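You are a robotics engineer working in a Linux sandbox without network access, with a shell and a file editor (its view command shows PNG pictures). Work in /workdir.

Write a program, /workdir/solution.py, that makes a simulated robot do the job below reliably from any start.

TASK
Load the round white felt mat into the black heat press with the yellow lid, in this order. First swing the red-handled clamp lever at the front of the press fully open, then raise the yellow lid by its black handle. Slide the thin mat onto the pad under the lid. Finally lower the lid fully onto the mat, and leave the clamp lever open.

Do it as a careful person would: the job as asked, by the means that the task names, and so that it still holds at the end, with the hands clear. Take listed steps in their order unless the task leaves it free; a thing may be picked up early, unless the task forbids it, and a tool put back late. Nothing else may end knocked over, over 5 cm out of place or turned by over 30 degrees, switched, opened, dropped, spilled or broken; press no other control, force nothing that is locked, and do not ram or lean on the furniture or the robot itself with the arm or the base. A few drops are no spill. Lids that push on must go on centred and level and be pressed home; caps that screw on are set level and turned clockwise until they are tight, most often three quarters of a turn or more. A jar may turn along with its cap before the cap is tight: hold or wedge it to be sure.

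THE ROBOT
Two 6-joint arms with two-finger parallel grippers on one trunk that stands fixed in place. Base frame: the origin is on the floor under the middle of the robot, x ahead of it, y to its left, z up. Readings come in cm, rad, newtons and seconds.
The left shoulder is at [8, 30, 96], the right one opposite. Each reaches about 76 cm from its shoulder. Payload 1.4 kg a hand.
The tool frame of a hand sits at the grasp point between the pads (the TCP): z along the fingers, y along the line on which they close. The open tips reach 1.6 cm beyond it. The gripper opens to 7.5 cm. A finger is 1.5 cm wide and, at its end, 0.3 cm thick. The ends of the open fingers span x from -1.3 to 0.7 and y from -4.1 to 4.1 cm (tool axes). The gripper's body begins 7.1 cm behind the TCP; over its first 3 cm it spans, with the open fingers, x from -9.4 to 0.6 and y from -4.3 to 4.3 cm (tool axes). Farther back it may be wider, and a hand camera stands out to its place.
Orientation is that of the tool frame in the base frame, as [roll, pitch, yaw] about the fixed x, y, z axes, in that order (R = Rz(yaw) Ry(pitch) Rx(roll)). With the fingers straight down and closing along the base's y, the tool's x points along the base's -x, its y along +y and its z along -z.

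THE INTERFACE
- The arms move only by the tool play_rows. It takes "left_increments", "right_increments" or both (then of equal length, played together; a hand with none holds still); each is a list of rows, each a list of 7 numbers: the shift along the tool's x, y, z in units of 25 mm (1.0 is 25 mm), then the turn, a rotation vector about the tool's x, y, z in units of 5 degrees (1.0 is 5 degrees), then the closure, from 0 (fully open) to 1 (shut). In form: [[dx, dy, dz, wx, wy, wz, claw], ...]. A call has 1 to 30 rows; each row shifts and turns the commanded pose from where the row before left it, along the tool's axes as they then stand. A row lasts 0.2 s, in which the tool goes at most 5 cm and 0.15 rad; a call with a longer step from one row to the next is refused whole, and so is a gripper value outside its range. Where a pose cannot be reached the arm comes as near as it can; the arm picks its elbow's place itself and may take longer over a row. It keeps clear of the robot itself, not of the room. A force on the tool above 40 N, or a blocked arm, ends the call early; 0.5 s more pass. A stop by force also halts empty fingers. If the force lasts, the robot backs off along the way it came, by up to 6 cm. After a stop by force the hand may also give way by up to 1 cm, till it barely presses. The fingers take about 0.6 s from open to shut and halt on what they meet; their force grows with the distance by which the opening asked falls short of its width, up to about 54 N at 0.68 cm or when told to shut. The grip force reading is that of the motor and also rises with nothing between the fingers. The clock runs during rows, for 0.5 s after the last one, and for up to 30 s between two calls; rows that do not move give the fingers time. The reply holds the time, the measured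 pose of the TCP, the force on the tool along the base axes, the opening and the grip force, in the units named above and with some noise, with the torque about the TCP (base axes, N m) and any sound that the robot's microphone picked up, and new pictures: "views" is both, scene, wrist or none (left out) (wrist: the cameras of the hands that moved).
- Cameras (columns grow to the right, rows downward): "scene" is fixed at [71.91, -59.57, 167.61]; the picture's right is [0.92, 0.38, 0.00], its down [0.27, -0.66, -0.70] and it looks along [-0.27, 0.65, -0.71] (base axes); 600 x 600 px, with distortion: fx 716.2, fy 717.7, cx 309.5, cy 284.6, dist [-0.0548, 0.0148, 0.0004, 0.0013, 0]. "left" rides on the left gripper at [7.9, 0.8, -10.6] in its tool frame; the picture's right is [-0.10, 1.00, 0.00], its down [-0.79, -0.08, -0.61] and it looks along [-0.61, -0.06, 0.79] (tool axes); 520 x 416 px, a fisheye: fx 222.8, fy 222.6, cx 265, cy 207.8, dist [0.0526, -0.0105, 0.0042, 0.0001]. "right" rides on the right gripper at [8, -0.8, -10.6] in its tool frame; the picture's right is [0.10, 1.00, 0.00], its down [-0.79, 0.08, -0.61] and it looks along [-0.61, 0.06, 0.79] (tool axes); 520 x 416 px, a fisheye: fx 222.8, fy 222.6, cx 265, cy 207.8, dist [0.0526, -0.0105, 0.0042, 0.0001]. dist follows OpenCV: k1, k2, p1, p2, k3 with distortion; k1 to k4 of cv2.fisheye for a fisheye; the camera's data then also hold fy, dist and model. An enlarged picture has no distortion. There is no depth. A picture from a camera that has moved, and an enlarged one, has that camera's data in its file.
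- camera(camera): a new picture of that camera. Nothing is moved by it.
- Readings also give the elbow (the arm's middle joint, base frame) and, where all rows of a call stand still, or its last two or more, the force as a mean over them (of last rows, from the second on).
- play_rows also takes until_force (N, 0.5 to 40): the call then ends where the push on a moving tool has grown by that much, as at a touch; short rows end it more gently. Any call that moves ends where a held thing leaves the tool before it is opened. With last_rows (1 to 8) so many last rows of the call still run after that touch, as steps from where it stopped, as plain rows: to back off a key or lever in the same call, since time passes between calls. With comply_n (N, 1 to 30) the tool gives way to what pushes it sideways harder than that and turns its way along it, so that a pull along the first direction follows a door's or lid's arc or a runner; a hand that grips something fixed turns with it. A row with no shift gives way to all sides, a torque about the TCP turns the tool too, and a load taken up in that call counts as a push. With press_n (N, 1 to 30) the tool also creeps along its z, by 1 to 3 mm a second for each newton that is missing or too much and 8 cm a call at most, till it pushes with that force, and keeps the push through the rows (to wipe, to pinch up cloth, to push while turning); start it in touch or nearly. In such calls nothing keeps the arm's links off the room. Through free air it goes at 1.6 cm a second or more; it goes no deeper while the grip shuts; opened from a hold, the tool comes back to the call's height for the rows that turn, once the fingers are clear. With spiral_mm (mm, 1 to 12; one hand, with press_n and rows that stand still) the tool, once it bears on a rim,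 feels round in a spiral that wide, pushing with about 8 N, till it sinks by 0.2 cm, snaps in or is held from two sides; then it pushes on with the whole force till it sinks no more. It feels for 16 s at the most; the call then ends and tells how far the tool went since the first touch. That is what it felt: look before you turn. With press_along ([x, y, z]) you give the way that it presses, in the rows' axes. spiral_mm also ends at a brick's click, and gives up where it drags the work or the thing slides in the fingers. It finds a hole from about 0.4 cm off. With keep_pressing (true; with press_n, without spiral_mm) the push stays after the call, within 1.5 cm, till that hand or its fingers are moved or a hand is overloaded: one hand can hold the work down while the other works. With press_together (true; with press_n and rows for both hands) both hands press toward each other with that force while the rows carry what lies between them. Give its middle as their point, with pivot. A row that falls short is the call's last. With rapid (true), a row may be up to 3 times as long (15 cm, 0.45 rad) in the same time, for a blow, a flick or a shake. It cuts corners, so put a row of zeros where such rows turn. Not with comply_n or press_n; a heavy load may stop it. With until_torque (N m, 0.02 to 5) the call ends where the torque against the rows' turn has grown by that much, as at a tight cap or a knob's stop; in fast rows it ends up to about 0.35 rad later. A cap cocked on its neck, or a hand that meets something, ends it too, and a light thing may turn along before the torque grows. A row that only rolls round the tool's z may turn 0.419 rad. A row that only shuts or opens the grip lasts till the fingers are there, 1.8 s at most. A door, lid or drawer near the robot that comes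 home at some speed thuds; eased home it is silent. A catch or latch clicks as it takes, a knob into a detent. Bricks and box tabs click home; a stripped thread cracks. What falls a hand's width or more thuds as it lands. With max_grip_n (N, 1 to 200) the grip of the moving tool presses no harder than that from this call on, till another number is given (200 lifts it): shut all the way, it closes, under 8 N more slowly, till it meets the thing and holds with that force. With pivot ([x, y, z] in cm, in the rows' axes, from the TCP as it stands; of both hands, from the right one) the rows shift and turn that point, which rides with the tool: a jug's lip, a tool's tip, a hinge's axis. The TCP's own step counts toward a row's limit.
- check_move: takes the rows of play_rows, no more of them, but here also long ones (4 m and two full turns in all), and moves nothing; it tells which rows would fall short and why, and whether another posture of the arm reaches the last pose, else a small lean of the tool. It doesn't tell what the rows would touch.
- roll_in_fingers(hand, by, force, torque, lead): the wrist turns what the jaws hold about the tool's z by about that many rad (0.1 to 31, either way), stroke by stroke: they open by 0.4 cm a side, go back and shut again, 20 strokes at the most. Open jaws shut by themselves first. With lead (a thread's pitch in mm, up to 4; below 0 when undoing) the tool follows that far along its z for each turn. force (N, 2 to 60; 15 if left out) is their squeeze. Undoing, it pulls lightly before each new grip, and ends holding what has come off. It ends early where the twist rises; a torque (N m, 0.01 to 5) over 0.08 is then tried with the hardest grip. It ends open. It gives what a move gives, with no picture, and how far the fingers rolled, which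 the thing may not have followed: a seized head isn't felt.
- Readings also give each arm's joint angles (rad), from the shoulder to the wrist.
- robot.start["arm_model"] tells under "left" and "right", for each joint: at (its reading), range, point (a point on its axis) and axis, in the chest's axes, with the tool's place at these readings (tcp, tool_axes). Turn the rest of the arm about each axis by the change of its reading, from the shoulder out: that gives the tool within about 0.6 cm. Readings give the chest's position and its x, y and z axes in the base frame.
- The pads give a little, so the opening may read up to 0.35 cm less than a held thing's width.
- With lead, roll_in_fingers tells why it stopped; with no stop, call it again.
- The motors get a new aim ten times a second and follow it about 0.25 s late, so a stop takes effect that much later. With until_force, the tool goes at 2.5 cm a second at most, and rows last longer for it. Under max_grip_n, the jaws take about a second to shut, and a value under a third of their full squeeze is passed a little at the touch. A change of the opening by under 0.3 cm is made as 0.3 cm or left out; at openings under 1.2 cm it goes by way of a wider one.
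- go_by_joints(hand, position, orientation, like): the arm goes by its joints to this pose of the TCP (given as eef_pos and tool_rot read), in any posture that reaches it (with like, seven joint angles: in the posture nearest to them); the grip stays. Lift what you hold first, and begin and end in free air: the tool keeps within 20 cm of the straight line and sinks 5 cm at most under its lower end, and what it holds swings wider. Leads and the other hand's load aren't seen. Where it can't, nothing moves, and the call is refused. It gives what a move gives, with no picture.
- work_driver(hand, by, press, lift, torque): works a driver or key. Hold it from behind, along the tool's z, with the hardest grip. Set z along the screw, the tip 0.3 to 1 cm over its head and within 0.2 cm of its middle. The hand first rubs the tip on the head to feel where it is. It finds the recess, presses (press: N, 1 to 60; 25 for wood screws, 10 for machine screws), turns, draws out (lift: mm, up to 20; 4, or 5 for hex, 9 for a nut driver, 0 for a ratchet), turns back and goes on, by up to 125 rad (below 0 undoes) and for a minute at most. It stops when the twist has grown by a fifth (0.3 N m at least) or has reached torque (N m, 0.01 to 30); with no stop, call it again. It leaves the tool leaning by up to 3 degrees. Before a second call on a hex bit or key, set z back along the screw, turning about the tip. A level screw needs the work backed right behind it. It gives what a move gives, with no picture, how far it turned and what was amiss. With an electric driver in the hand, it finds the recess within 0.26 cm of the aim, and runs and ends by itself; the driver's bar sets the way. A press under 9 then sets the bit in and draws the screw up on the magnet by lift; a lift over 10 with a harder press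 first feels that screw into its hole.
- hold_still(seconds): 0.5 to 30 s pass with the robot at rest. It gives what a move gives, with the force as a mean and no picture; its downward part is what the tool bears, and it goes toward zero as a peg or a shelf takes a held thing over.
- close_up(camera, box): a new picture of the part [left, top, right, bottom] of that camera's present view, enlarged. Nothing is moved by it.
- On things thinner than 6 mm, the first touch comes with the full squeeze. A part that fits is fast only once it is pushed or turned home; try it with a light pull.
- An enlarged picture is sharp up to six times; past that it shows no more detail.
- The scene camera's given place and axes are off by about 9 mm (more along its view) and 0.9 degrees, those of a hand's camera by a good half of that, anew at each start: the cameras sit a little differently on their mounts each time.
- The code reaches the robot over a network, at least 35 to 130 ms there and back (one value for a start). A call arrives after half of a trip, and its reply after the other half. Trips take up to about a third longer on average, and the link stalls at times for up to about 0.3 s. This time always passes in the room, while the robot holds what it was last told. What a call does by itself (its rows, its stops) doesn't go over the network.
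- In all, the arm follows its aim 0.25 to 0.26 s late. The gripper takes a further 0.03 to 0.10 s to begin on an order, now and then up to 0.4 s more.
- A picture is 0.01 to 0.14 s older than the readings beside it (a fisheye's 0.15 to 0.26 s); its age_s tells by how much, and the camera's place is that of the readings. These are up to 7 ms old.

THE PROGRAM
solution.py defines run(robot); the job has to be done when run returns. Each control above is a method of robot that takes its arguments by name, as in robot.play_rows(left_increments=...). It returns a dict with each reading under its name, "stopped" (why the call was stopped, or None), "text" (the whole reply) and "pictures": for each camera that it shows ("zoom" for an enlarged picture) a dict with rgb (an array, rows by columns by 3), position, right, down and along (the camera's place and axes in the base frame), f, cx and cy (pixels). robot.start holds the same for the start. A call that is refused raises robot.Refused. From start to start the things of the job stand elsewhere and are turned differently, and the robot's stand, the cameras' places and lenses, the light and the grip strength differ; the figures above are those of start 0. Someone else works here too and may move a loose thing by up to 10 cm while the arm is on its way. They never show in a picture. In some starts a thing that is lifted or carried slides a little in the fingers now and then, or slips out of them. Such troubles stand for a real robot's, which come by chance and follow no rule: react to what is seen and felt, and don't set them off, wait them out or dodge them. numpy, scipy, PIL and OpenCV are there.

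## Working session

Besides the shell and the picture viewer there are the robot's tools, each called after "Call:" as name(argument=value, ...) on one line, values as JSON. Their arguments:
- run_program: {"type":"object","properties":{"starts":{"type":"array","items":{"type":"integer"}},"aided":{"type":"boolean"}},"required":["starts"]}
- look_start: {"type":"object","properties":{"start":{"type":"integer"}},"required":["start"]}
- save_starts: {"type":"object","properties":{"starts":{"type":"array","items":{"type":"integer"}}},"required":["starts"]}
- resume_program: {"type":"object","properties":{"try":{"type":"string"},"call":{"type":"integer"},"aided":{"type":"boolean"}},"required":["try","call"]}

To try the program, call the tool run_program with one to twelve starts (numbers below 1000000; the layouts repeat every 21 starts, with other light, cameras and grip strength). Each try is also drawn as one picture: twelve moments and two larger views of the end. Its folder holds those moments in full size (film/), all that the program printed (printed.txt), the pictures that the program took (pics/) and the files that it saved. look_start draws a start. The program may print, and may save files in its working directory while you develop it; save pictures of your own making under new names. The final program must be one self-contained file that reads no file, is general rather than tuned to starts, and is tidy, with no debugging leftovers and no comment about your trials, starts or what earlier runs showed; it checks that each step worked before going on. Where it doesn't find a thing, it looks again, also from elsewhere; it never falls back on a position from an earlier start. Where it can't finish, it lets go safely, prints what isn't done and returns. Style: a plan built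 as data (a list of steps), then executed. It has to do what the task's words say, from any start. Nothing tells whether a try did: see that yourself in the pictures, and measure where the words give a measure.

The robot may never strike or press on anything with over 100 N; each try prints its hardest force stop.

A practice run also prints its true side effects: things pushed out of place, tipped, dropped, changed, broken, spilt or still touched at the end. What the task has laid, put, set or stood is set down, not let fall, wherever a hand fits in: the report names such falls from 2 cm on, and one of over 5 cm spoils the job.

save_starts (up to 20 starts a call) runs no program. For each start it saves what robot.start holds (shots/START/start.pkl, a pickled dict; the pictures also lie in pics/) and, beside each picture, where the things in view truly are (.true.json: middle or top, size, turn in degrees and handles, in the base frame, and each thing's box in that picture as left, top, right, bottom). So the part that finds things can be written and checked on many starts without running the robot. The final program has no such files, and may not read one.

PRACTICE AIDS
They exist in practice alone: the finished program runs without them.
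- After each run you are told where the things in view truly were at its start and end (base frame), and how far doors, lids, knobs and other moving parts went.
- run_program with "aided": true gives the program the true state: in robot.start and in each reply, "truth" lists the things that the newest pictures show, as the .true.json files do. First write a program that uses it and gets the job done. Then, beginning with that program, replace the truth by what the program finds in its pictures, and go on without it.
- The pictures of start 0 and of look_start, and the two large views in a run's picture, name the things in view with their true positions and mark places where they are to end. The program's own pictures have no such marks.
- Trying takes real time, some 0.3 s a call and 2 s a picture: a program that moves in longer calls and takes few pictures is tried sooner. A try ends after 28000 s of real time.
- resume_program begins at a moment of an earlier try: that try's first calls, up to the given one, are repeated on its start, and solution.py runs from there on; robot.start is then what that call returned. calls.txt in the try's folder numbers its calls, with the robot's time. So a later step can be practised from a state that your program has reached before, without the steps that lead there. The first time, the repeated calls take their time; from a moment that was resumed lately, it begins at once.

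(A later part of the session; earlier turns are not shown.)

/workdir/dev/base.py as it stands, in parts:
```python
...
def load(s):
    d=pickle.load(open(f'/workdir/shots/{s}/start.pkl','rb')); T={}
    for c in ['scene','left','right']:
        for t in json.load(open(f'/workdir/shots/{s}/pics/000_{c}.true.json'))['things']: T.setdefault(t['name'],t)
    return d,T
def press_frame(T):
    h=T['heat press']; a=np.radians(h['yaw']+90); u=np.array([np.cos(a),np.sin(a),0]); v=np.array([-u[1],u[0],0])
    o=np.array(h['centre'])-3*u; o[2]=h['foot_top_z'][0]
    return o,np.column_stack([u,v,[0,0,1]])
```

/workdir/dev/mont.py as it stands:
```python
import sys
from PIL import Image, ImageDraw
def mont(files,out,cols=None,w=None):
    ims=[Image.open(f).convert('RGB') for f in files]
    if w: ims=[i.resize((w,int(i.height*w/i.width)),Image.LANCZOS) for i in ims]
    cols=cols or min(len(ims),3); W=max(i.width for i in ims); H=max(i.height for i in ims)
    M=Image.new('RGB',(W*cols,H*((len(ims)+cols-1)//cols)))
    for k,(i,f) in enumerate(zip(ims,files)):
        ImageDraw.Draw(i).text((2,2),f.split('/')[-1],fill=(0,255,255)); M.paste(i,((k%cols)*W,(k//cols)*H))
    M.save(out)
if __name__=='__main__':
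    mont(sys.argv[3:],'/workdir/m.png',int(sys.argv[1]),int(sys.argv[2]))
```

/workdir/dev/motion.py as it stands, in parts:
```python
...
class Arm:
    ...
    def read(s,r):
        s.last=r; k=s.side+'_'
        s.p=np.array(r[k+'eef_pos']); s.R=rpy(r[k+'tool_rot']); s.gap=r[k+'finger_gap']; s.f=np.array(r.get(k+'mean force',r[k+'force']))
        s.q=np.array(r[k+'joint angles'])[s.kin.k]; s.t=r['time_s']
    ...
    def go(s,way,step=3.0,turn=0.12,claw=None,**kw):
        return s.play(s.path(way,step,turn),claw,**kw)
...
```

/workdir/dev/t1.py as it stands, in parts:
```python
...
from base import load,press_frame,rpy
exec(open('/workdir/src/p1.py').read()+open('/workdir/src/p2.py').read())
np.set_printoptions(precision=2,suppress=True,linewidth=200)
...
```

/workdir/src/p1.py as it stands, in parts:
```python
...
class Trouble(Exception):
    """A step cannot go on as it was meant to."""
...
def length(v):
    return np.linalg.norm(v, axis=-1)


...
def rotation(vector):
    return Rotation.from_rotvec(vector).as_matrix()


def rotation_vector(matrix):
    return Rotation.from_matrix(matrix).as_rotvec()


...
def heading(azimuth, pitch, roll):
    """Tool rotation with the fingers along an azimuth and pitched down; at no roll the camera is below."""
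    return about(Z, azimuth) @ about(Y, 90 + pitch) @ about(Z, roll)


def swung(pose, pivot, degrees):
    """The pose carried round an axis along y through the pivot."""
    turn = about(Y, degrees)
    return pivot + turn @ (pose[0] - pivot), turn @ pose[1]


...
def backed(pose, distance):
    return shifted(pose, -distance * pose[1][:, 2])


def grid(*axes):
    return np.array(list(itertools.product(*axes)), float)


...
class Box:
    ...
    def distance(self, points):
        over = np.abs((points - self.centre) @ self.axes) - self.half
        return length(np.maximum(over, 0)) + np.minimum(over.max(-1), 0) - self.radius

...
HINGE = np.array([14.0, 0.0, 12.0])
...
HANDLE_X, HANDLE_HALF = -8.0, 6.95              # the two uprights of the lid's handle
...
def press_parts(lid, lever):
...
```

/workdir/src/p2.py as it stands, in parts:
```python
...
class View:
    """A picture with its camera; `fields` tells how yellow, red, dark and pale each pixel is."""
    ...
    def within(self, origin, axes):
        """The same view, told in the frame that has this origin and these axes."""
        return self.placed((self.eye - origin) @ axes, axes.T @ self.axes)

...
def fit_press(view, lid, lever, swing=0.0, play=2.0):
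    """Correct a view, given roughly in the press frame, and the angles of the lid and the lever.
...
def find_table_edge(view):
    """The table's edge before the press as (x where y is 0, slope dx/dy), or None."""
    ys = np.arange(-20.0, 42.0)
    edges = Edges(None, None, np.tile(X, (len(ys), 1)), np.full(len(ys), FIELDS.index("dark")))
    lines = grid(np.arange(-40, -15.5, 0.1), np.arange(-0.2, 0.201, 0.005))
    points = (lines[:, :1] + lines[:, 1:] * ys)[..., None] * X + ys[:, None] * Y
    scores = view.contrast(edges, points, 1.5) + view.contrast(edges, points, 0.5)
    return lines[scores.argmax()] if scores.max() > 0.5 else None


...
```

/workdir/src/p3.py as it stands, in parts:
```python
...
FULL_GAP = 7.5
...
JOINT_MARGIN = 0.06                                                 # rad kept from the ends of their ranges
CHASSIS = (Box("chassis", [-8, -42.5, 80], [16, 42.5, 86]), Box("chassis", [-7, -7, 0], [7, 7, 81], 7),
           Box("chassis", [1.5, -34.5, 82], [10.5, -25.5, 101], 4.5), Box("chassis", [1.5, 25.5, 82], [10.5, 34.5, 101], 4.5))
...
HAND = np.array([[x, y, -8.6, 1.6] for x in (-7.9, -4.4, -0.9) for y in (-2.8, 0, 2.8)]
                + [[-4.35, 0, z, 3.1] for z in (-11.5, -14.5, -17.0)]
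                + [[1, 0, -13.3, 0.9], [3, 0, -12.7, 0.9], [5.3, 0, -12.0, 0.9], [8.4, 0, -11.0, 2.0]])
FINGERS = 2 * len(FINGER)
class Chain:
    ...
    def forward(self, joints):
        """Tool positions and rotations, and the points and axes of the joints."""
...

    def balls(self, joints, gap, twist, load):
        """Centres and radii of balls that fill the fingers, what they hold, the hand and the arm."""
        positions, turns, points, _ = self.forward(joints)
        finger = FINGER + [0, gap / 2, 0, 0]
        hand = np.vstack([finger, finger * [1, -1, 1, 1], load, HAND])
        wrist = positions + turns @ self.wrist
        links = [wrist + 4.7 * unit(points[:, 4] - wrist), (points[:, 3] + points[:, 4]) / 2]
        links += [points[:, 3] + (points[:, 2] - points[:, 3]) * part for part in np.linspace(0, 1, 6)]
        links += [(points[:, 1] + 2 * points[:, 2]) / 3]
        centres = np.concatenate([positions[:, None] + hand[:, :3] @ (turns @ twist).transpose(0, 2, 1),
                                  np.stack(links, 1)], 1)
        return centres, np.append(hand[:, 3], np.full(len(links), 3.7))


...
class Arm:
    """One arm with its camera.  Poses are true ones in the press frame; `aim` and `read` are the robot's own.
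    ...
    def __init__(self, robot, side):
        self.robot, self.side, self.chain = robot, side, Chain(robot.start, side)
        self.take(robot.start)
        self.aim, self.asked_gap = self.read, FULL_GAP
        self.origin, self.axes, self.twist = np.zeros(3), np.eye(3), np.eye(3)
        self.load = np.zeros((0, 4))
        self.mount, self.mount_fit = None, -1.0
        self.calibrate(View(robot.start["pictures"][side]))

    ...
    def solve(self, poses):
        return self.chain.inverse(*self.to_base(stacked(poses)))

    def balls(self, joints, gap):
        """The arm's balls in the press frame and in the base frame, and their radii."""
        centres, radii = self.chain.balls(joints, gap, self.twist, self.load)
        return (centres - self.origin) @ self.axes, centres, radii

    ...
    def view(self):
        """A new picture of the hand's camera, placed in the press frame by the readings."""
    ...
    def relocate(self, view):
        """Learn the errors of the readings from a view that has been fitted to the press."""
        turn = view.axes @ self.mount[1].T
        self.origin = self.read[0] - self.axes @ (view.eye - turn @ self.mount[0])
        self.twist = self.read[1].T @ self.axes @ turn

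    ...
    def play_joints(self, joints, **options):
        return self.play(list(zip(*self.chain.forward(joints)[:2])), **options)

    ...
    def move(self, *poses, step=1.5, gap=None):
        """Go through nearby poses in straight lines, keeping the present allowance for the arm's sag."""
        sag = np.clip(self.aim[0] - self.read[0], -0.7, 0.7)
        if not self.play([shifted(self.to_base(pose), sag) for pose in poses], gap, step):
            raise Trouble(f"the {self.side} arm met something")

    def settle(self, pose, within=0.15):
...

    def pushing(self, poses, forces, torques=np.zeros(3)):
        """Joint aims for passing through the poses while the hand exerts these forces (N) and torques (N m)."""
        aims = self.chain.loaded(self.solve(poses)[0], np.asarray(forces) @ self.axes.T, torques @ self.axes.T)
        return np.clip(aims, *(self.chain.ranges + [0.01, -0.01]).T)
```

View /workdir/m.png

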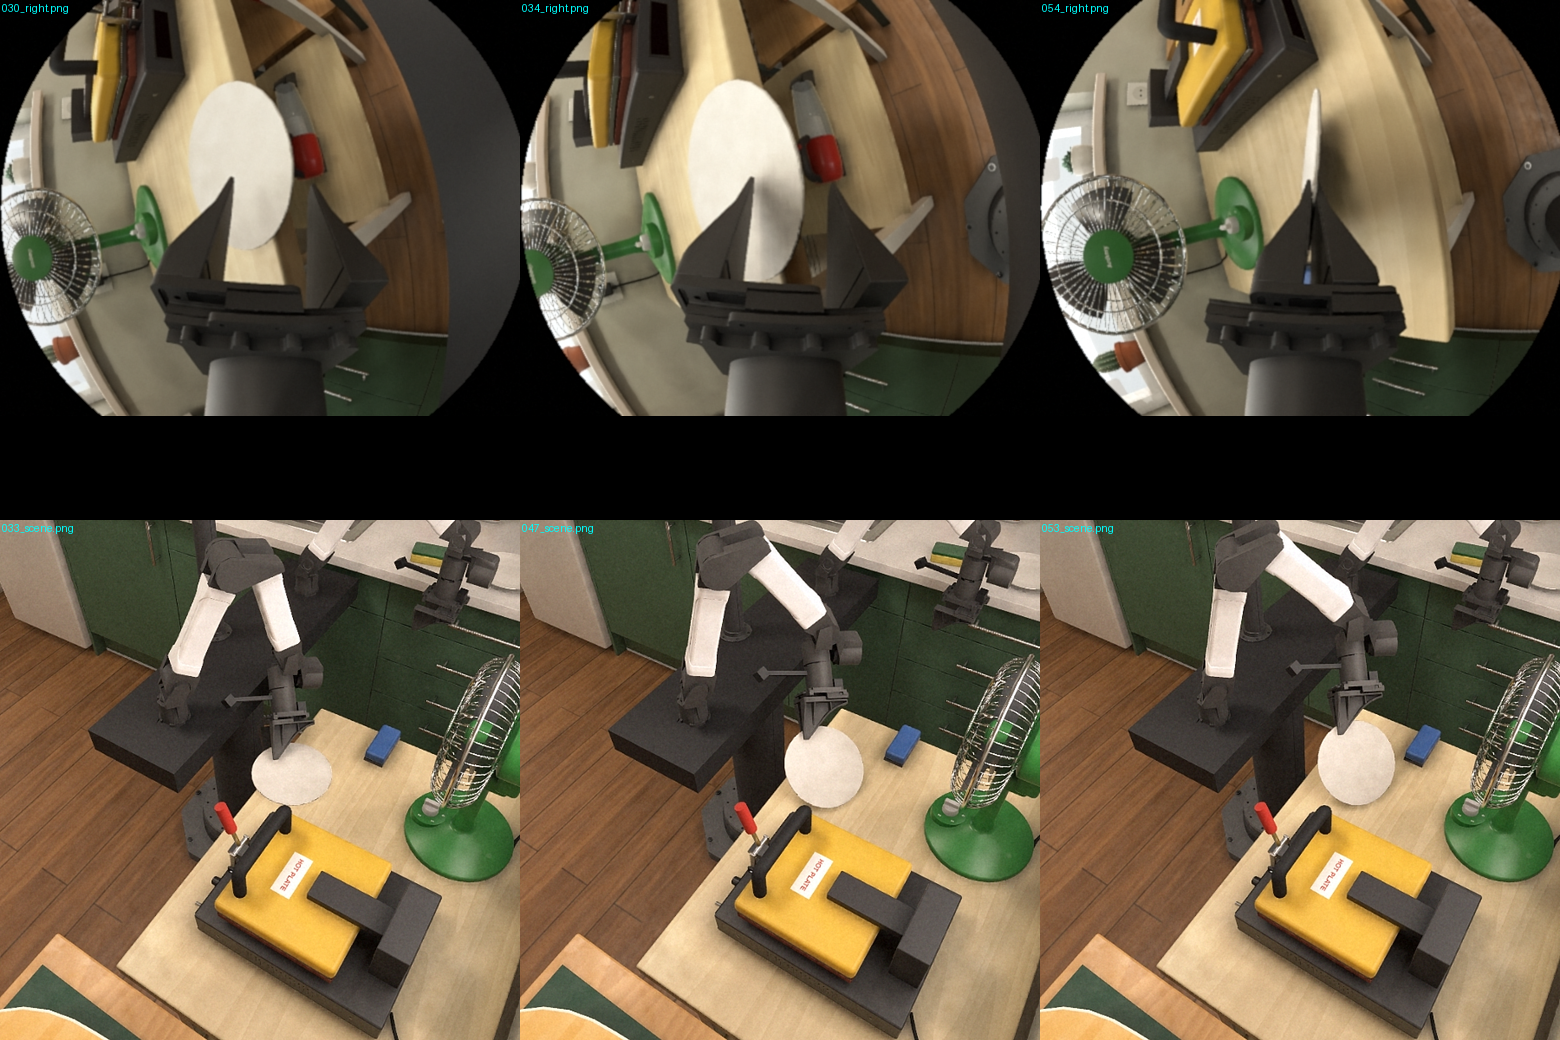

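```bash
cd /workdir; python3 - <<'E'
import re
s=open('src/p2.py').read()
s=s.replace('''    """The table's edge before the press as (x where y is 0, slope dx/dy), or None."""''','''    """The table's edge before the press: how clearly it shows, its x where y is 0 and its slope dx/dy."""''')
s=s.replace('''    return lines[scores.argmax()] if scores.max() > 0.5 else None
''','''    return (scores.max(), *lines[scores.argmax()])
''')
open('src/p2.py','w').write(s)
s=open('src/p3.py').read()
s=s.replace('''    def pushing(self''','''    def go(self, *poses, **options):
        self.move(*poses, **options)
        self.settle(poses[-1])

    def pushing(self''')
open('src/p3.py','w').write(s)
E
cat > src/p4.py <<'E'

# ---------------------------------------------------------------- looking and getting about

REST = np.array([0.0, -0.35, 2.0, 0.9, np.pi / 2, 0.0])             # joint angles of a folded arm
JOINT_REACH = np.array([45.0, 40.0, 30.0, 20.0, 15.0, 8.0])         # about how far each joint swings the hand, cm / rad
TRAVEL_ROOM = 3.5
LOOKOUTS = [(np.array(place, float), heading(azimuth, pitch, 0)) for place, azimuth, pitch in (
    ((-28, 4, 30), -10, 45), ((-24, 20, 26), -25, 50), ((-26, -12, 30), 10, 45), ((-18, 32, 24), -40, 55))]
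TABLE = Box("table", [-100, -100, -10], [100, 100, 0])
# The table beside and behind the press is left to the other things that stand there.
KEEP_OUT = [Box("others", [8, 16.5, -10], [80, 80, 40], 8), Box("others", [8, -80, -10], [80, -16.5, 40], 8),
            Box("others", [-12, 40, -10], [80, 80, 3.5]), Box("others", [-12, -80, -10], [80, -40, 3.5])]


def between(start, goal, step=2.0):
    return np.linspace(start, goal, int(length((goal - start) * JOINT_REACH) / step) + 2)[1:]


class Cell:
    """The robot at the press: what is known of both, and safe ways from one pose to another."""

    def __init__(self, robot):
        self.robot, self.arms = robot, [Arm(robot, side) for side in ("right", "left")]
        self.arm = self.arms[0]
        self.frame = None
        self.lid = self.lever = 0.0
        self.edge = (0.0, 0.0, 0.0)
        self.chance = np.random.default_rng(0)

    def scene(self):
        return View(self.robot.camera(camera="scene")["pictures"]["scene"])

    def sight(self, view, swing):
        """Fit a view to the press and take over the angles that it shows clearly; None if it does not fit."""
        seen = fit_press(view, self.lid, self.lever, swing, 4)
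        if seen.lid_fit < 0.45:
            others = [fit_press(view, lid, self.lever, swing, 4) for lid in np.linspace(0, LID_TRAVEL, 9)]
            seen = max([seen] + [other for other in others if other.lid_fit > 0.55], key=lambda other: other.fit)
        if seen.fit < 0.45 or length(seen.view.eye - view.eye) > 6:
            return None
        if seen.lid_fit > 0.45:
            self.lid = float(np.clip(seen.lid, 0, LID_TRAVEL))
        if seen.lever_fit > 0.4:
            self.lever = float(np.clip(seen.lever, 0, LEVER_TRAVEL))
        return seen

    def survey(self):
        seen = self.sight(self.scene().within(*self.frame), 1.5)
        if seen:
            self.edge = max(self.edge, find_table_edge(seen.view))
        return seen

    def look(self, arm):
        seen = self.sight(arm.view(), 9)
        if seen:
            arm.relocate(seen.view)
        return seen

    def sightings(self):
        """Fitted views of the press, first from where the cameras are and then from other places."""
        for pose in [None] + LOOKOUTS:
            if pose is not None:
                if self.rate(self.arm, [pose], self.arm.gap) < 1:
                    continue
                self.travel(self.arm, pose)
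            yield from filter(None, [self.look(self.arm)])
            yield from filter(None, [self.survey()])

    def room(self, arm, joints, gap, touch=(), table=TABLE, parts=None):
        """The clearance of each posture.  The fingers and what they hold may touch the parts named in `touch`."""
        centres, in_base, radii = arm.balls(joints, gap)
        rooms = [(box.distance(in_base) - radii).min(1) for box in CHASSIS]
        for box in (parts or press_parts(self.lid, self.lever)) + KEEP_OUT + [table]:
            first = FINGERS + len(arm.load) if box.name in touch else 0
            rooms.append((box.distance(centres[:, first:]) - radii[first:]).min(1))
        for other in self.arms:
            if other is not arm:
                _, theirs, sizes = other.balls(REST[None], FULL_GAP)
                rooms.append((length(in_base[:, :, None] - theirs[0, FINGERS - 1:]) - radii[:, None]
                              - sizes[FINGERS - 1:]).min((1, 2)))
        return np.min(rooms, 0)

    def rate(self, arm, poses, gap, **options):
        """How well the arm can pass through the poses, by clearance and joint limits; below 0 it cannot."""
        joints, slack = arm.solve(poses)
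        if slack.min() < JOINT_MARGIN:
            return -10.0
        return min(self.room(arm, joints, gap, **options).min() - 0.3, 10 * slack.min(), 3)

    def choose(self, ways, gap, **options):
        """The arm and the list of poses, out of the given ones, that leave the most room; earlier ones are preferred."""
        rated = [(self.rate(arm, poses, gap, **options), arm, poses) for arm in self.arms for poses in ways]
        rated = [(min(rate, 2) - 0.5 * (arm is not self.arm), arm, poses) for rate, arm, poses in rated if rate > 0]
        if not rated:
            raise Trouble("no hand can get there")
        return max(rated, key=lambda entry: entry[0])[1:]

    def route(self, arm, goal, gap):
        """Postures that lead to the goal's clear of everything, by way of at most two corners."""
        ends = np.array([arm.joints, goal])
        end_room = self.room(arm, ends, gap)

        def free(*corners):
            path = np.vstack([between(a, b) for a, b in zip(corners, corners[1:])])
            needed = (end_room - 0.4 + 0.1 * length((path[:, None] - ends) * JOINT_REACH)).min(1)
            return (self.room(arm, path, gap) > np.minimum(needed, TRAVEL_ROOM)).all()

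        def ways():
            yield []
            for spread in (0.15, 0.3, 0.5):
                corners = ends[0] + (goal - ends[0]) * self.chance.random((200, 1)) + self.chance.normal(0, spread, (200, 6))
                corners = corners[(arm.chain.slack(corners) > 0.15) & (self.room(arm, corners, gap) > TRAVEL_ROOM)]
                corners = corners[length((corners[:, None] - ends) * JOINT_REACH).sum(1).argsort()[:30]]
                first, last = ([i for i, corner in enumerate(corners) if free(end, corner)] for end in ends)
                yield from ([corners[i]] for i in first if i in last)
                yield from ([corners[i], corners[j]] for i in first[:6] for j in last[:6])

        for corners in ways():
            corners = [ends[0], *corners, goal]
            if free(*corners):
                return np.vstack([between(a, b, 3.0) for a, b in zip(corners, corners[1:])])
        raise Trouble(f"the {arm.side} arm finds no free way")

    def swing(self, arm, joints, gap=None):
        gap = arm.asked_gap if gap is None else gap
        if not arm.play_joints(self.route(arm, joints, max(gap, arm.gap)), gap=gap, step=4.0):
            raise Trouble(f"the {arm.side} arm was stopped on its way")

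    def park(self, arm):
        if np.abs(arm.joints - REST).max() > 0.1:
            self.swing(arm, REST, FULL_GAP)

    def travel(self, arm, pose, gap=None):
        """Take the hand to a pose in free air, with the other arm out of the way."""
        if arm is not self.arm:
            self.park(self.arm)
            self.arm = arm
        joints, slack = arm.solve([pose])
        if slack[0] < 0:
            raise Trouble(f"the {arm.side} arm cannot reach its place")
        self.swing(arm, joints[0], gap)

    def approach(self, arm, pose, gap):
        """Travel to a pose and put the hand there exactly, by a look at the press."""
        self.travel(arm, pose, gap)
        for _ in range(2):
            if not self.look(arm):
                break
            close = length(arm.pose[0] - pose[0]) < 1.5
            arm.go(pose)
            if close:
                return
        arm.go(pose)
E
cat > dev/t4.py <<'E'
import sys,time
from base import load,press_frame
exec(''.join(open(f'/workdir/src/p{i}.py').read() for i in(1,2,3,4)))
np.set_printoptions(precision=2,suppress=True,linewidth=200)
class Fake:
    def __init__(s,d): s.start=d
def cell(s,cls=None):
    d,T=load(s); c=(cls or Cell)(Fake(d)); o,F=press_frame(T)
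    for a in c.arms: a.origin,a.axes=o,F
    c.frame=(o,F); c.edge=(1,-21.9,0); c.T=T
    return c
if __name__=='__main__':
  for s in(0,1,12,9):
    c=cell(s)
    for a in c.arms:
        p=a.chain.forward(REST[None])[0][0]
        t=time.time(); r=c.route(a,REST,7.5)
        print(s,a.side,p,(p-a.origin)@a.axes,c.room(a,np.array([a.joints,REST]),7.5),len(r),round(time.time()-t,2),[round(c.rate(a,[P],7.5),1) for P in LOOKOUTS])
E
cd dev; python3 t4.py
```

```text
0 right [ 33.6  -29.98 102.45] [-39.41   8.07  22.45] [6.95 8.33] 12 0.01 [3, 3, -10.0, 3]
0 left [ 33.6   30.03 102.44] [ 3.02 50.51 22.44] [-3.16 -1.68] 11 0.1 [-10.0, -10.0, -10.0, 3]
1 right [ 33.59 -30.01 102.43] [-44.45   7.99  22.43] [7.03 8.32] 12 0.01 [3, 3, -10.0, np.float64(2.9)]
1 left [ 33.6   29.98 102.43] [-2.03 50.41 22.43] [1.93 3.36] 8 0.12 [-10.0, -10.0, -10.0, 3]
12 right [ 33.59 -30.01 102.44] [-44.46   3.03  22.44] [6.95 8.33] 12 0.01 [3, 3, -10.0, np.float64(1.6)]
12 left [ 33.6   29.98 102.44] [-2.03 45.46 22.44] [1.77 3.36] 8 0.13 [-10.0, -10.0, -10.0, 3]
9 right [ 33.58 -30.   102.44] [-18.42  23.    22.44] [7.43 8.34] 22 0.46 [3, 3, -10.0, np.float64(2.6)]
9 left [ 33.57  30.   102.44] [-18.43  83.    22.44] [3.52 8.34] 12 0.01 [-10.0, -10.0, -10.0, -10.0]
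```

```bash
cd /workdir; python3 dev/mont.py 3 520 shots/0/pics/000_scene.png shots/0/pics/000_left.png shots/0/pics/000_right.png shots/4/pics/000_scene.png shots/12/pics/000_left.png shots/9/pics/000_left.png; python3 - <<'E'
import sys; sys.path.insert(0,'/workdir/dev')
from base import *
for s in (0,9):
    d,T=load(s); o,F=press_frame(T)
    for k,t in T.items():
        c=t.get('centre') or t.get('top')
        print(s,k,None if c is None else ((np.array(c)-o)@F).round(1),t.get('size'))
E
```

```text
0 heat press clamp lever [-14.4  -0.   15.8] None
0 heat press lid [-0.   0.1  9.9] None
0 felt slipmat [-6.8 26.   0.1] [17.4, 17.4, 0.3]
0 heat press pad [ 0.  -0.   7.2] [20.0, 20.0]
0 board wiper [-4.  43.1  1.5] [10.0, 4.5, 3.0]
0 heat press temperature knob [-14.9  -4.5   3.7] None
0 sprung clamp tongue [-12.5   0.1  10. ] None
0 heat press switch [-15.1  -9.5   3.1] None
0 desk fan speed dial [11.5 30.   4.7] None
0 desk fan [18.5 30.1 19.9] [26.8, 22.0, 39.9]
0 desk fan vanes [14.4 30.1 26.5] None
0 fan cord [32.8 37.8  3.8] None
0 fan plug [36.8 40.  17. ] [3.6, 4.0, 4.3]
0 heat press [ 3. -0.  8.] [25.0, 34.0, 16.0]
9 heat press clamp lever [-14.4   0.   15.8] None
9 heat press lid [-0.1  0.   9.9] None
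9 felt slipmat [-2.9 25.8  0.1] [17.4, 17.4, 0.3]
9 heat press pad [0.  0.  7.2] [20.0, 20.0]
9 heat press switch [-15.2  -9.5   3.1] None
9 heat press temperature knob [-15.   -4.5   3.7] None
9 sprung clamp tongue [-12.5   0.   10. ] None
9 sponge [-20.  107.8  12.6] None
9 side plate [  2.  110.8  12. ] [20.0, 19.7, 2.0]
9 heat press [3. 0. 8.] [25.0, 34.0, 16.0]
9 board wiper [-4.  43.   1.5] [10.0, 4.5, 3.0]
9 top tea unit drawer [  2.9 120.5  -1.3] None
9 slice of bread [ 23.1 110.8  12.3] None
```

View /workdir/m.png

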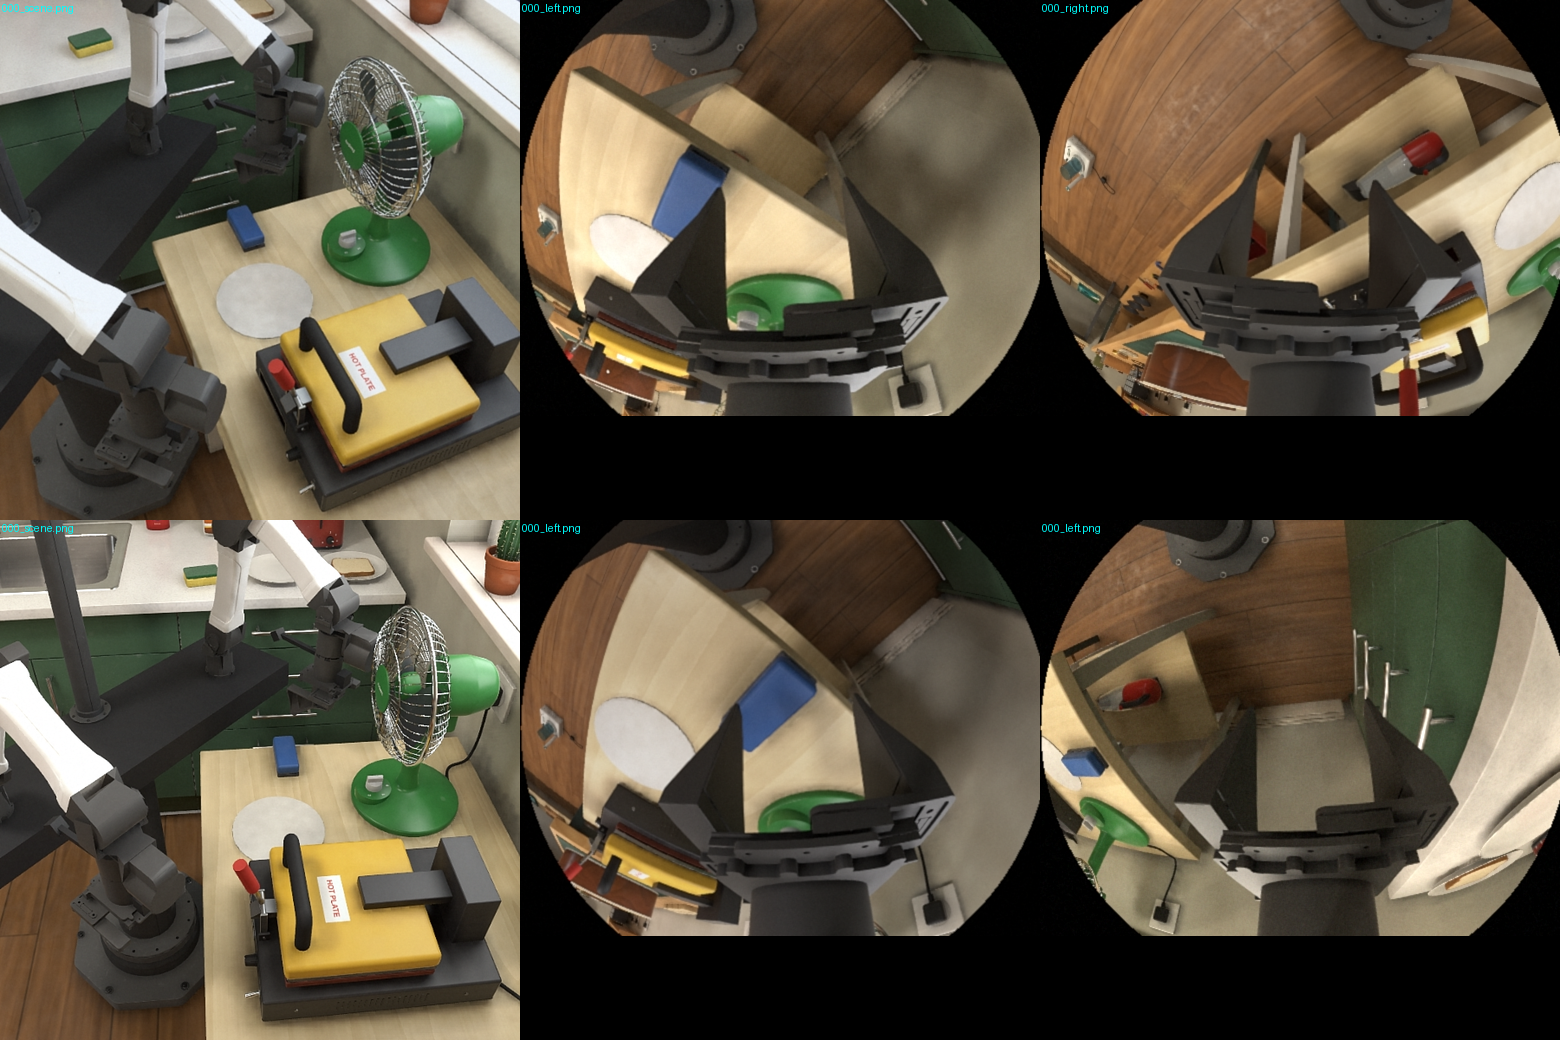

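```bash
cd /workdir; python3 - <<'E'
s=open('src/p3.py').read()
s=s.replace('''    def balls(self, joints, gap, twist, load):
        """Centres and radii of balls that fill the fingers, what they hold, the hand and the arm."""''','''    def balls(self, joints, gap, twist):
        """Centres and radii of balls that fill the fingers, the hand and the arm."""''')
s=s.replace("finger * [1, -1, 1, 1], load, HAND]","finger * [1, -1, 1, 1], HAND]")
s=s.replace("        self.load = np.zeros((0, 4))\n","")
s=s.replace("self.chain.balls(joints, gap, self.twist, self.load)","self.chain.balls(joints, gap, self.twist)")
open('src/p3.py','w').write(s)
s=open('src/p4.py').read()
s=s.replace("REST = np.array([0.0, -0.35, 2.0, 0.9, np.pi / 2, 0.0]) ","REST = np.array([0.0, -0.65, 2.2, 1.0, np.pi / 2, 0.0]) ")
s=s.replace("FINGERS + len(arm.load) if","FINGERS if").replace("The fingers and what they hold may touch","The fingers may touch")
s=s.replace("[80, 80, 40], 8)","[80, 44, 40], 8)").replace("[8, -80, -10], [80, -16.5, 40], 8)","[8, -44, -10], [80, -16.5, 40], 8)")
open('src/p4.py','w').write(s)
s=open('src/p1.py').read()
s=s.replace('''def grid(*axes):''','''def placing(point, turn, place):
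    """The pose with this rotation that puts a point of the tool frame at a place."""
    return place - turn @ point, turn


def glide(start, goal, count, point=np.zeros(3)):
    """Poses from one to the other, with a point of the tool frame going straight."""
    first, last = (pose[0] + pose[1] @ point for pose in (start, goal))
    spin = rotation_vector(goal[1] @ start[1].T)
    return [placing(point, rotation(spin * part) @ start[1], first + (last - first) * part)
            for part in np.linspace(0, 1, count + 1)[1:]]


def grid(*axes):''')
open('src/p1.py','w').write(s)
E
cat > dev/t5.py <<'E'
from t4 import *
# lid strokes
GRIPS=[(side,az,pitch,(np.array([HANDLE_X,side*HANDLE_HALF,z])+depth*heading(-side*az,pitch,0)[:,2],heading(-side*az,pitch,0))) for side in(1,-1) for az in(45,60,75,90) for pitch,z,depth in((10,13.4,1.0),(0,13.4,1.0),(-10,13.9,.5))]
angles=np.arange(0,66,5.)
parts=[press_parts(a,65) for a in angles]
for s in(0,1,12,9):
    c=cell(s); c.lever=65
    print('start',s)
    for a in c.arms:
        for side,az,pitch,g in GRIPS:
            poses=[swung(g,HINGE,x) for x in angles]; q,sl=a.solve(poses)
            if (sl>0.06).sum()<2: continue
            r=np.array([p[0] for p in poses])-HINGE; r[:,1]=0; f=np.cross(Y,r)/length(r)[:,None]**2*410
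            aims=a.pushing(poses,f,1.5*Y); P,R=a.chain.forward(aims)[:2]; P0,R0=a.chain.forward(q)[:2]
            bend=length(P-P0); ang=np.degrees(length(rotation_vector(R@R0.transpose(0,2,1))))
            room=np.array([c.room(a,q[i:i+1],5.2,touch=('handle',),parts=parts[i])[0] for i in range(len(angles))])
            qb,slb=a.solve([backed(p,6) for p in poses]); rb=np.array([c.room(a,qb[i:i+1],5.2,parts=parts[i])[0] for i in range(len(angles))])
            txt=' '.join('  -  ' if sl[i]<0.06 else '%2d%s%s%s'%(bend[i],'c' if room[i]<0.5 else '.','a' if a.chain.slack(aims[i])<0.015 else '.','b' if slb[i]<0.06 or rb[i]<1 else '.') for i in range(len(angles)))
            print(a.side[0],side,az,'%3d'%pitch,txt,'ang %d room %.1f'%(ang[sl>.06].max(),room[sl>.06].min()))
E
cd dev; python3 t5.py
```

```text
start 0
r 1 45  10 12... 13... 13... 12... 12... 11... 10...   -     -     -     -     -     -     -   ang 18 room 1.1
r 1 45   0 12c.. 12... 13... 13... 12... 12... 11... 10...  8.a.   -     -     -     -     -   ang 18 room 0.1
r 1 45 -10  9cab 11c.. 12... 12... 12... 12... 11... 10...  9...  8...   -     -     -     -   ang 17 room -1.0
r 1 60  10 10... 10... 10... 10... 10...  9...  8...   -     -     -     -     -     -     -   ang 13 room 1.1
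r 1 60   0 10... 10... 10... 10... 10... 10...  9...  8...   -     -     -     -     -     -   ang 13 room 1.1
r 1 60 -10  8cab 10c.. 10... 10... 10... 10...  9...  8...  7...  6...   -     -     -     -   ang 13 room 0.1
r 1 75  10  8...  8...  8...  8...  8...  7..b   -     -     -     -     -     -     -     -   ang 8 room 1.1
r 1 75   0  8...  8...  8...  8...  8...  8...  7...  6...   -     -     -     -     -     -   ang 8 room 1.2
r 1 75 -10   -    8..b  8..b  8...  8...  8...  7...  7...  6...  5...   -     -     -     -   ang 9 room 1.1
r 1 90  10  8...  8..b  8.ab   -     -     -     -     -     -     -     -     -     -     -   ang 8 room 1.1
r 1 90   0  6..b  7..b  7..b   -     -     -     -     -     -     -     -     -     -     -   ang 4 room 1.2
r 1 90 -10   -     -     -     -     -    8..b  7..b  7..b  6..b   -     -     -     -     -   ang 13 room 1.3
l 1 45  10 17... 17... 17... 17... 17... 17... 16...   -     -     -     -     -     -     -   ang 28 room 1.1
l 1 45   0 17c.. 17... 17... 17... 17... 17... 17... 16... 15.a.   -     -     -     -     -   ang 29 room 0.1
l 1 45 -10 16c.b 16c.. 16... 16... 16... 16... 16... 16... 15... 14...   -     -     -     -   ang 28 room -1.0
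l 1 60  10 19... 19... 19... 19... 18... 18... 17... 16... 15...   -     -     -     -     -   ang 30 room 1.1
l 1 60   0 19... 19... 19... 19... 19... 18... 18... 17... 16... 15... 14...   -     -     -   ang 30 room 1.1
l 1 60 -10 17c.b 18c.. 18... 18... 18... 18... 17... 17... 16... 15... 15... 14... 13...   -   ang 30 room 0.1
l 1 75  10 19... 19... 19... 19... 19... 18... 17... 16... 15... 14... 13..b 12..b   -     -   ang 29 room 0.9
l 1 75   0 19... 19... 19... 19... 19... 18... 18... 17... 16... 15... 14... 14..b 13..b 12c.b ang 30 room -0.9
l 1 75 -10 18..b 19... 19... 19... 18... 18... 18... 17... 16... 15... 15... 14..b 13c.b 13c.b ang 29 room -0.4
l 1 90  10 19... 19... 18... 18... 17... 17... 16... 15... 14... 14..b 13c.b 12c.b 12c.b 11c.b ang 26 room -5.4
l 1 90   0 19... 19... 19... 18... 18... 17... 17... 16... 15... 14..b 14..b 13c.b 12c.b 12c.b ang 27 room -4.4
l 1 90 -10 18..b 18... 18... 18... 18... 17... 17... 16... 15... 15... 14..b 13..b 13c.b 12c.b ang 27 room -2.7
start 1
r 1 45  10 14... 14... 14... 13... 13... 12...   -     -     -     -     -     -     -     -   ang 18 room 1.1
r 1 45   0 13c.. 14... 14... 14... 13... 13... 12...   -     -     -     -     -     -     -   ang 18 room 0.1
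r 1 45 -10 12c.b 13c.. 13... 13... 13... 12... 12... 11...   -     -     -     -     -     -   ang 18 room -1.0
r 1 60  10 11... 12... 11... 11... 11...   -     -     -     -     -     -     -     -     -   ang 14 room 1.1
r 1 60   0 11... 11... 11... 11... 11... 10...  9...   -     -     -     -     -     -     -   ang 14 room 1.1
r 1 60 -10 11c.b 11c.. 11... 11... 11... 10... 10...  9...   -     -     -     -     -     -   ang 13 room 0.1
r 1 75  10 10... 10... 10...  9...   -     -     -     -     -     -     -     -     -     -   ang 9 room 1.1
r 1 75   0  9...  9...  9...  9...  9...  8...   -     -     -     -     -     -     -     -   ang 9 room 1.2
r 1 75 -10  9..b  9..b  9...  9...  9...  9...  8...  7...   -     -     -     -     -     -   ang 10 room 1.0
l 1 45  10 18... 18... 18... 18... 17... 17...   -     -     -     -     -     -     -     -   ang 29 room 1.1
l 1 45   0 17c.. 18... 18... 18... 18... 17... 17... 16...   -     -     -     -     -     -   ang 29 room 0.1
l 1 45 -10 16c.b 17c.. 17... 17... 17... 17... 17... 16... 15... 15...   -     -     -     -   ang 28 room -1.0
l 1 60  10 19... 19... 19... 19... 19... 18... 17... 16...   -     -     -     -     -     -   ang 29 room 1.1
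l 1 60   0 19... 19... 19... 19... 19... 19... 18... 17... 16... 15...   -     -     -     -   ang 30 room 1.1
l 1 60 -10 18c.b 18c.. 18... 18... 18... 18... 18... 17... 16... 15... 15... 14...   -     -   ang 29 room 0.1
l 1 75  10 19... 19... 19... 19... 18... 18... 17... 16... 15... 14...   -     -     -     -   ang 28 room 1.1
l 1 75   0 19... 19... 19... 19... 19... 18... 18... 17... 16... 15... 14... 13..b   -     -   ang 29 room 1.2
l 1 75 -10 18..b 19... 19... 19... 18... 18... 18... 17... 16... 15... 14... 14..b 13c.b 12c.b ang 28 room -0.4
l 1 90  10 18... 18... 18... 18... 17... 16... 16... 15... 14... 13..b 12c.b   -     -     -   ang 25 room -0.8
l 1 90   0 18... 18... 18... 18... 18... 17... 16... 16... 15... 14..b 13..b 13c.b 12c.b 12c.b ang 25 room -4.4
l 1 90 -10 18..b 18... 18... 18... 17... 17... 16... 16... 15... 14... 14..b 13..b 13c.b 12c.b ang 25 room -2.7
start 12
r 1 45  10 12... 13... 13... 12... 12... 11...   -     -     -     -     -     -     -     -   ang 17 room 1.1
r 1 45   0 12c.. 13... 13... 13... 12... 12... 11...   -     -     -     -     -     -     -   ang 17 room 0.1
r 1 45 -10 11c.b 12c.. 12... 12... 12... 11... 11... 10...   -     -     -     -     -     -   ang 16 room -1.0
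r 1 60  10 10... 10... 10... 10... 10...   -     -     -     -     -     -     -     -     -   ang 12 room 1.1
r 1 60   0 10... 10... 10... 10... 10...  9...  8...   -     -     -     -     -     -     -   ang 12 room 1.1
r 1 60 -10 10c.b 10c.. 10... 10... 10...  9...  9...  8...   -     -     -     -     -     -   ang 12 room 0.1
r 1 75  10  9...  9...  9...  8..b   -     -     -     -     -     -     -     -     -     -   ang 8 room 1.1
r 1 75   0  8...  8...  8...  8...  8...  7...   -     -     -     -     -     -     -     -   ang 7 room 1.2
r 1 75 -10   -    9..b  9..b  9...  8...  8...  7...  6...   -     -     -     -     -     -   ang 9 room 1.1
l 1 45  10 16... 16... 16... 16... 16... 16... 15... 14... 14...   -     -     -     -     -   ang 28 room 1.1
l 1 45   0 16c.. 16... 16... 16... 16... 16... 16... 15... 14... 14...   -     -     -     -   ang 28 room 0.1
l 1 45 -10 14cab 15c.. 15... 15... 15... 15... 15... 15... 14... 14... 13... 12...   -     -   ang 27 room -1.0
l 1 60  10 17... 18... 18... 17... 17... 17... 16... 15... 14... 13... 12...   -     -     -   ang 28 room 1.1
l 1 60   0 17... 17... 18... 18... 17... 17... 17... 16... 15... 14... 13... 12... 11...   -   ang 29 room 1.1
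l 1 60 -10 15cab 16c.. 17... 17... 17... 17... 16... 16... 15... 14... 13... 12... 12... 11..b ang 28 room 0.1
l 1 75  10 18... 18... 18... 17... 17... 16... 15... 15... 14... 13... 12..b 11..b 10c.b   -   ang 27 room -0.5
l 1 75   0 17... 18... 18... 18... 17... 17... 16... 15... 15... 14... 13... 12..b 11..b 11c.b ang 28 room -0.9
l 1 75 -10 15.ab 17... 17... 17... 17... 16... 16... 15... 15... 14... 13... 12..b 12c.b 11c.b ang 27 room -0.4
l 1 90  10 17... 16... 16... 16... 15... 15... 14... 13... 12... 12..b 11c.b 10c.b 10c.b 10c.b ang 24 room -5.4
l 1 90   0 16... 16... 16... 16... 16... 15... 15... 14... 13... 13..b 12..b 11c.b 11c.b 11c.b ang 24 room -4.4
l 1 90 -10 15.ab 16... 16... 16... 16... 15... 15... 14... 14... 13... 12..b 12..b 11c.b 11c.b ang 24 room -2.7
start 9
r 1 45  10  9...  9...  9...  9...  9...  9...  8...  7...  6...  5...   -     -     -     -   ang 15 room 1.1
r 1 45   0  7cab  9...  9... 10...  9...  9...  9...  8...  7...  6...  5...  4..b   -     -   ang 15 room 0.1
r 1 45 -10   -     -    8...  9...  9...  9...  9...  8...  7...  6...  6...  5...  4...   -   ang 15 room 1.5
r 1 60  10  6...  7...  7...  7...  7...  7...  6...  5...  5...  4...   -     -     -     -   ang 10 room 1.1
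r 1 60   0  6...  6...  7...  7...  7...  7...  6...  6...  5...  4...  4...  3..b   -     -   ang 10 room 1.1
r 1 60 -10   -     -    6..b  6...  7...  7...  6...  6...  5...  5...  4...  3...  3...   -   ang 10 room 1.4
r 1 75  10  5...  5...  5...  5...  5...  5...  5...  4..b  4..b   -     -     -     -     -   ang 6 room 1.1
r 1 75   0  4...  4...  5...  5...  5...  5...  5...  4...  4...  3...  2..b  2c.b   -     -   ang 5 room -0.0
r 1 75 -10   -     -     -     -    5..b  5...  5...  5...  4...  4...  3...  3..b  3c.b  3c.b ang 9 room -0.4
r 1 90  10  5.ab  5.ab  5.ab  5.ab  5.ab   -     -     -     -     -     -     -     -     -   ang 8 room 1.1
r 1 90 -10   -     -     -     -     -     -     -     -     -     -    4..b  4..b  4c.b  4c.b ang 17 room -2.7
```

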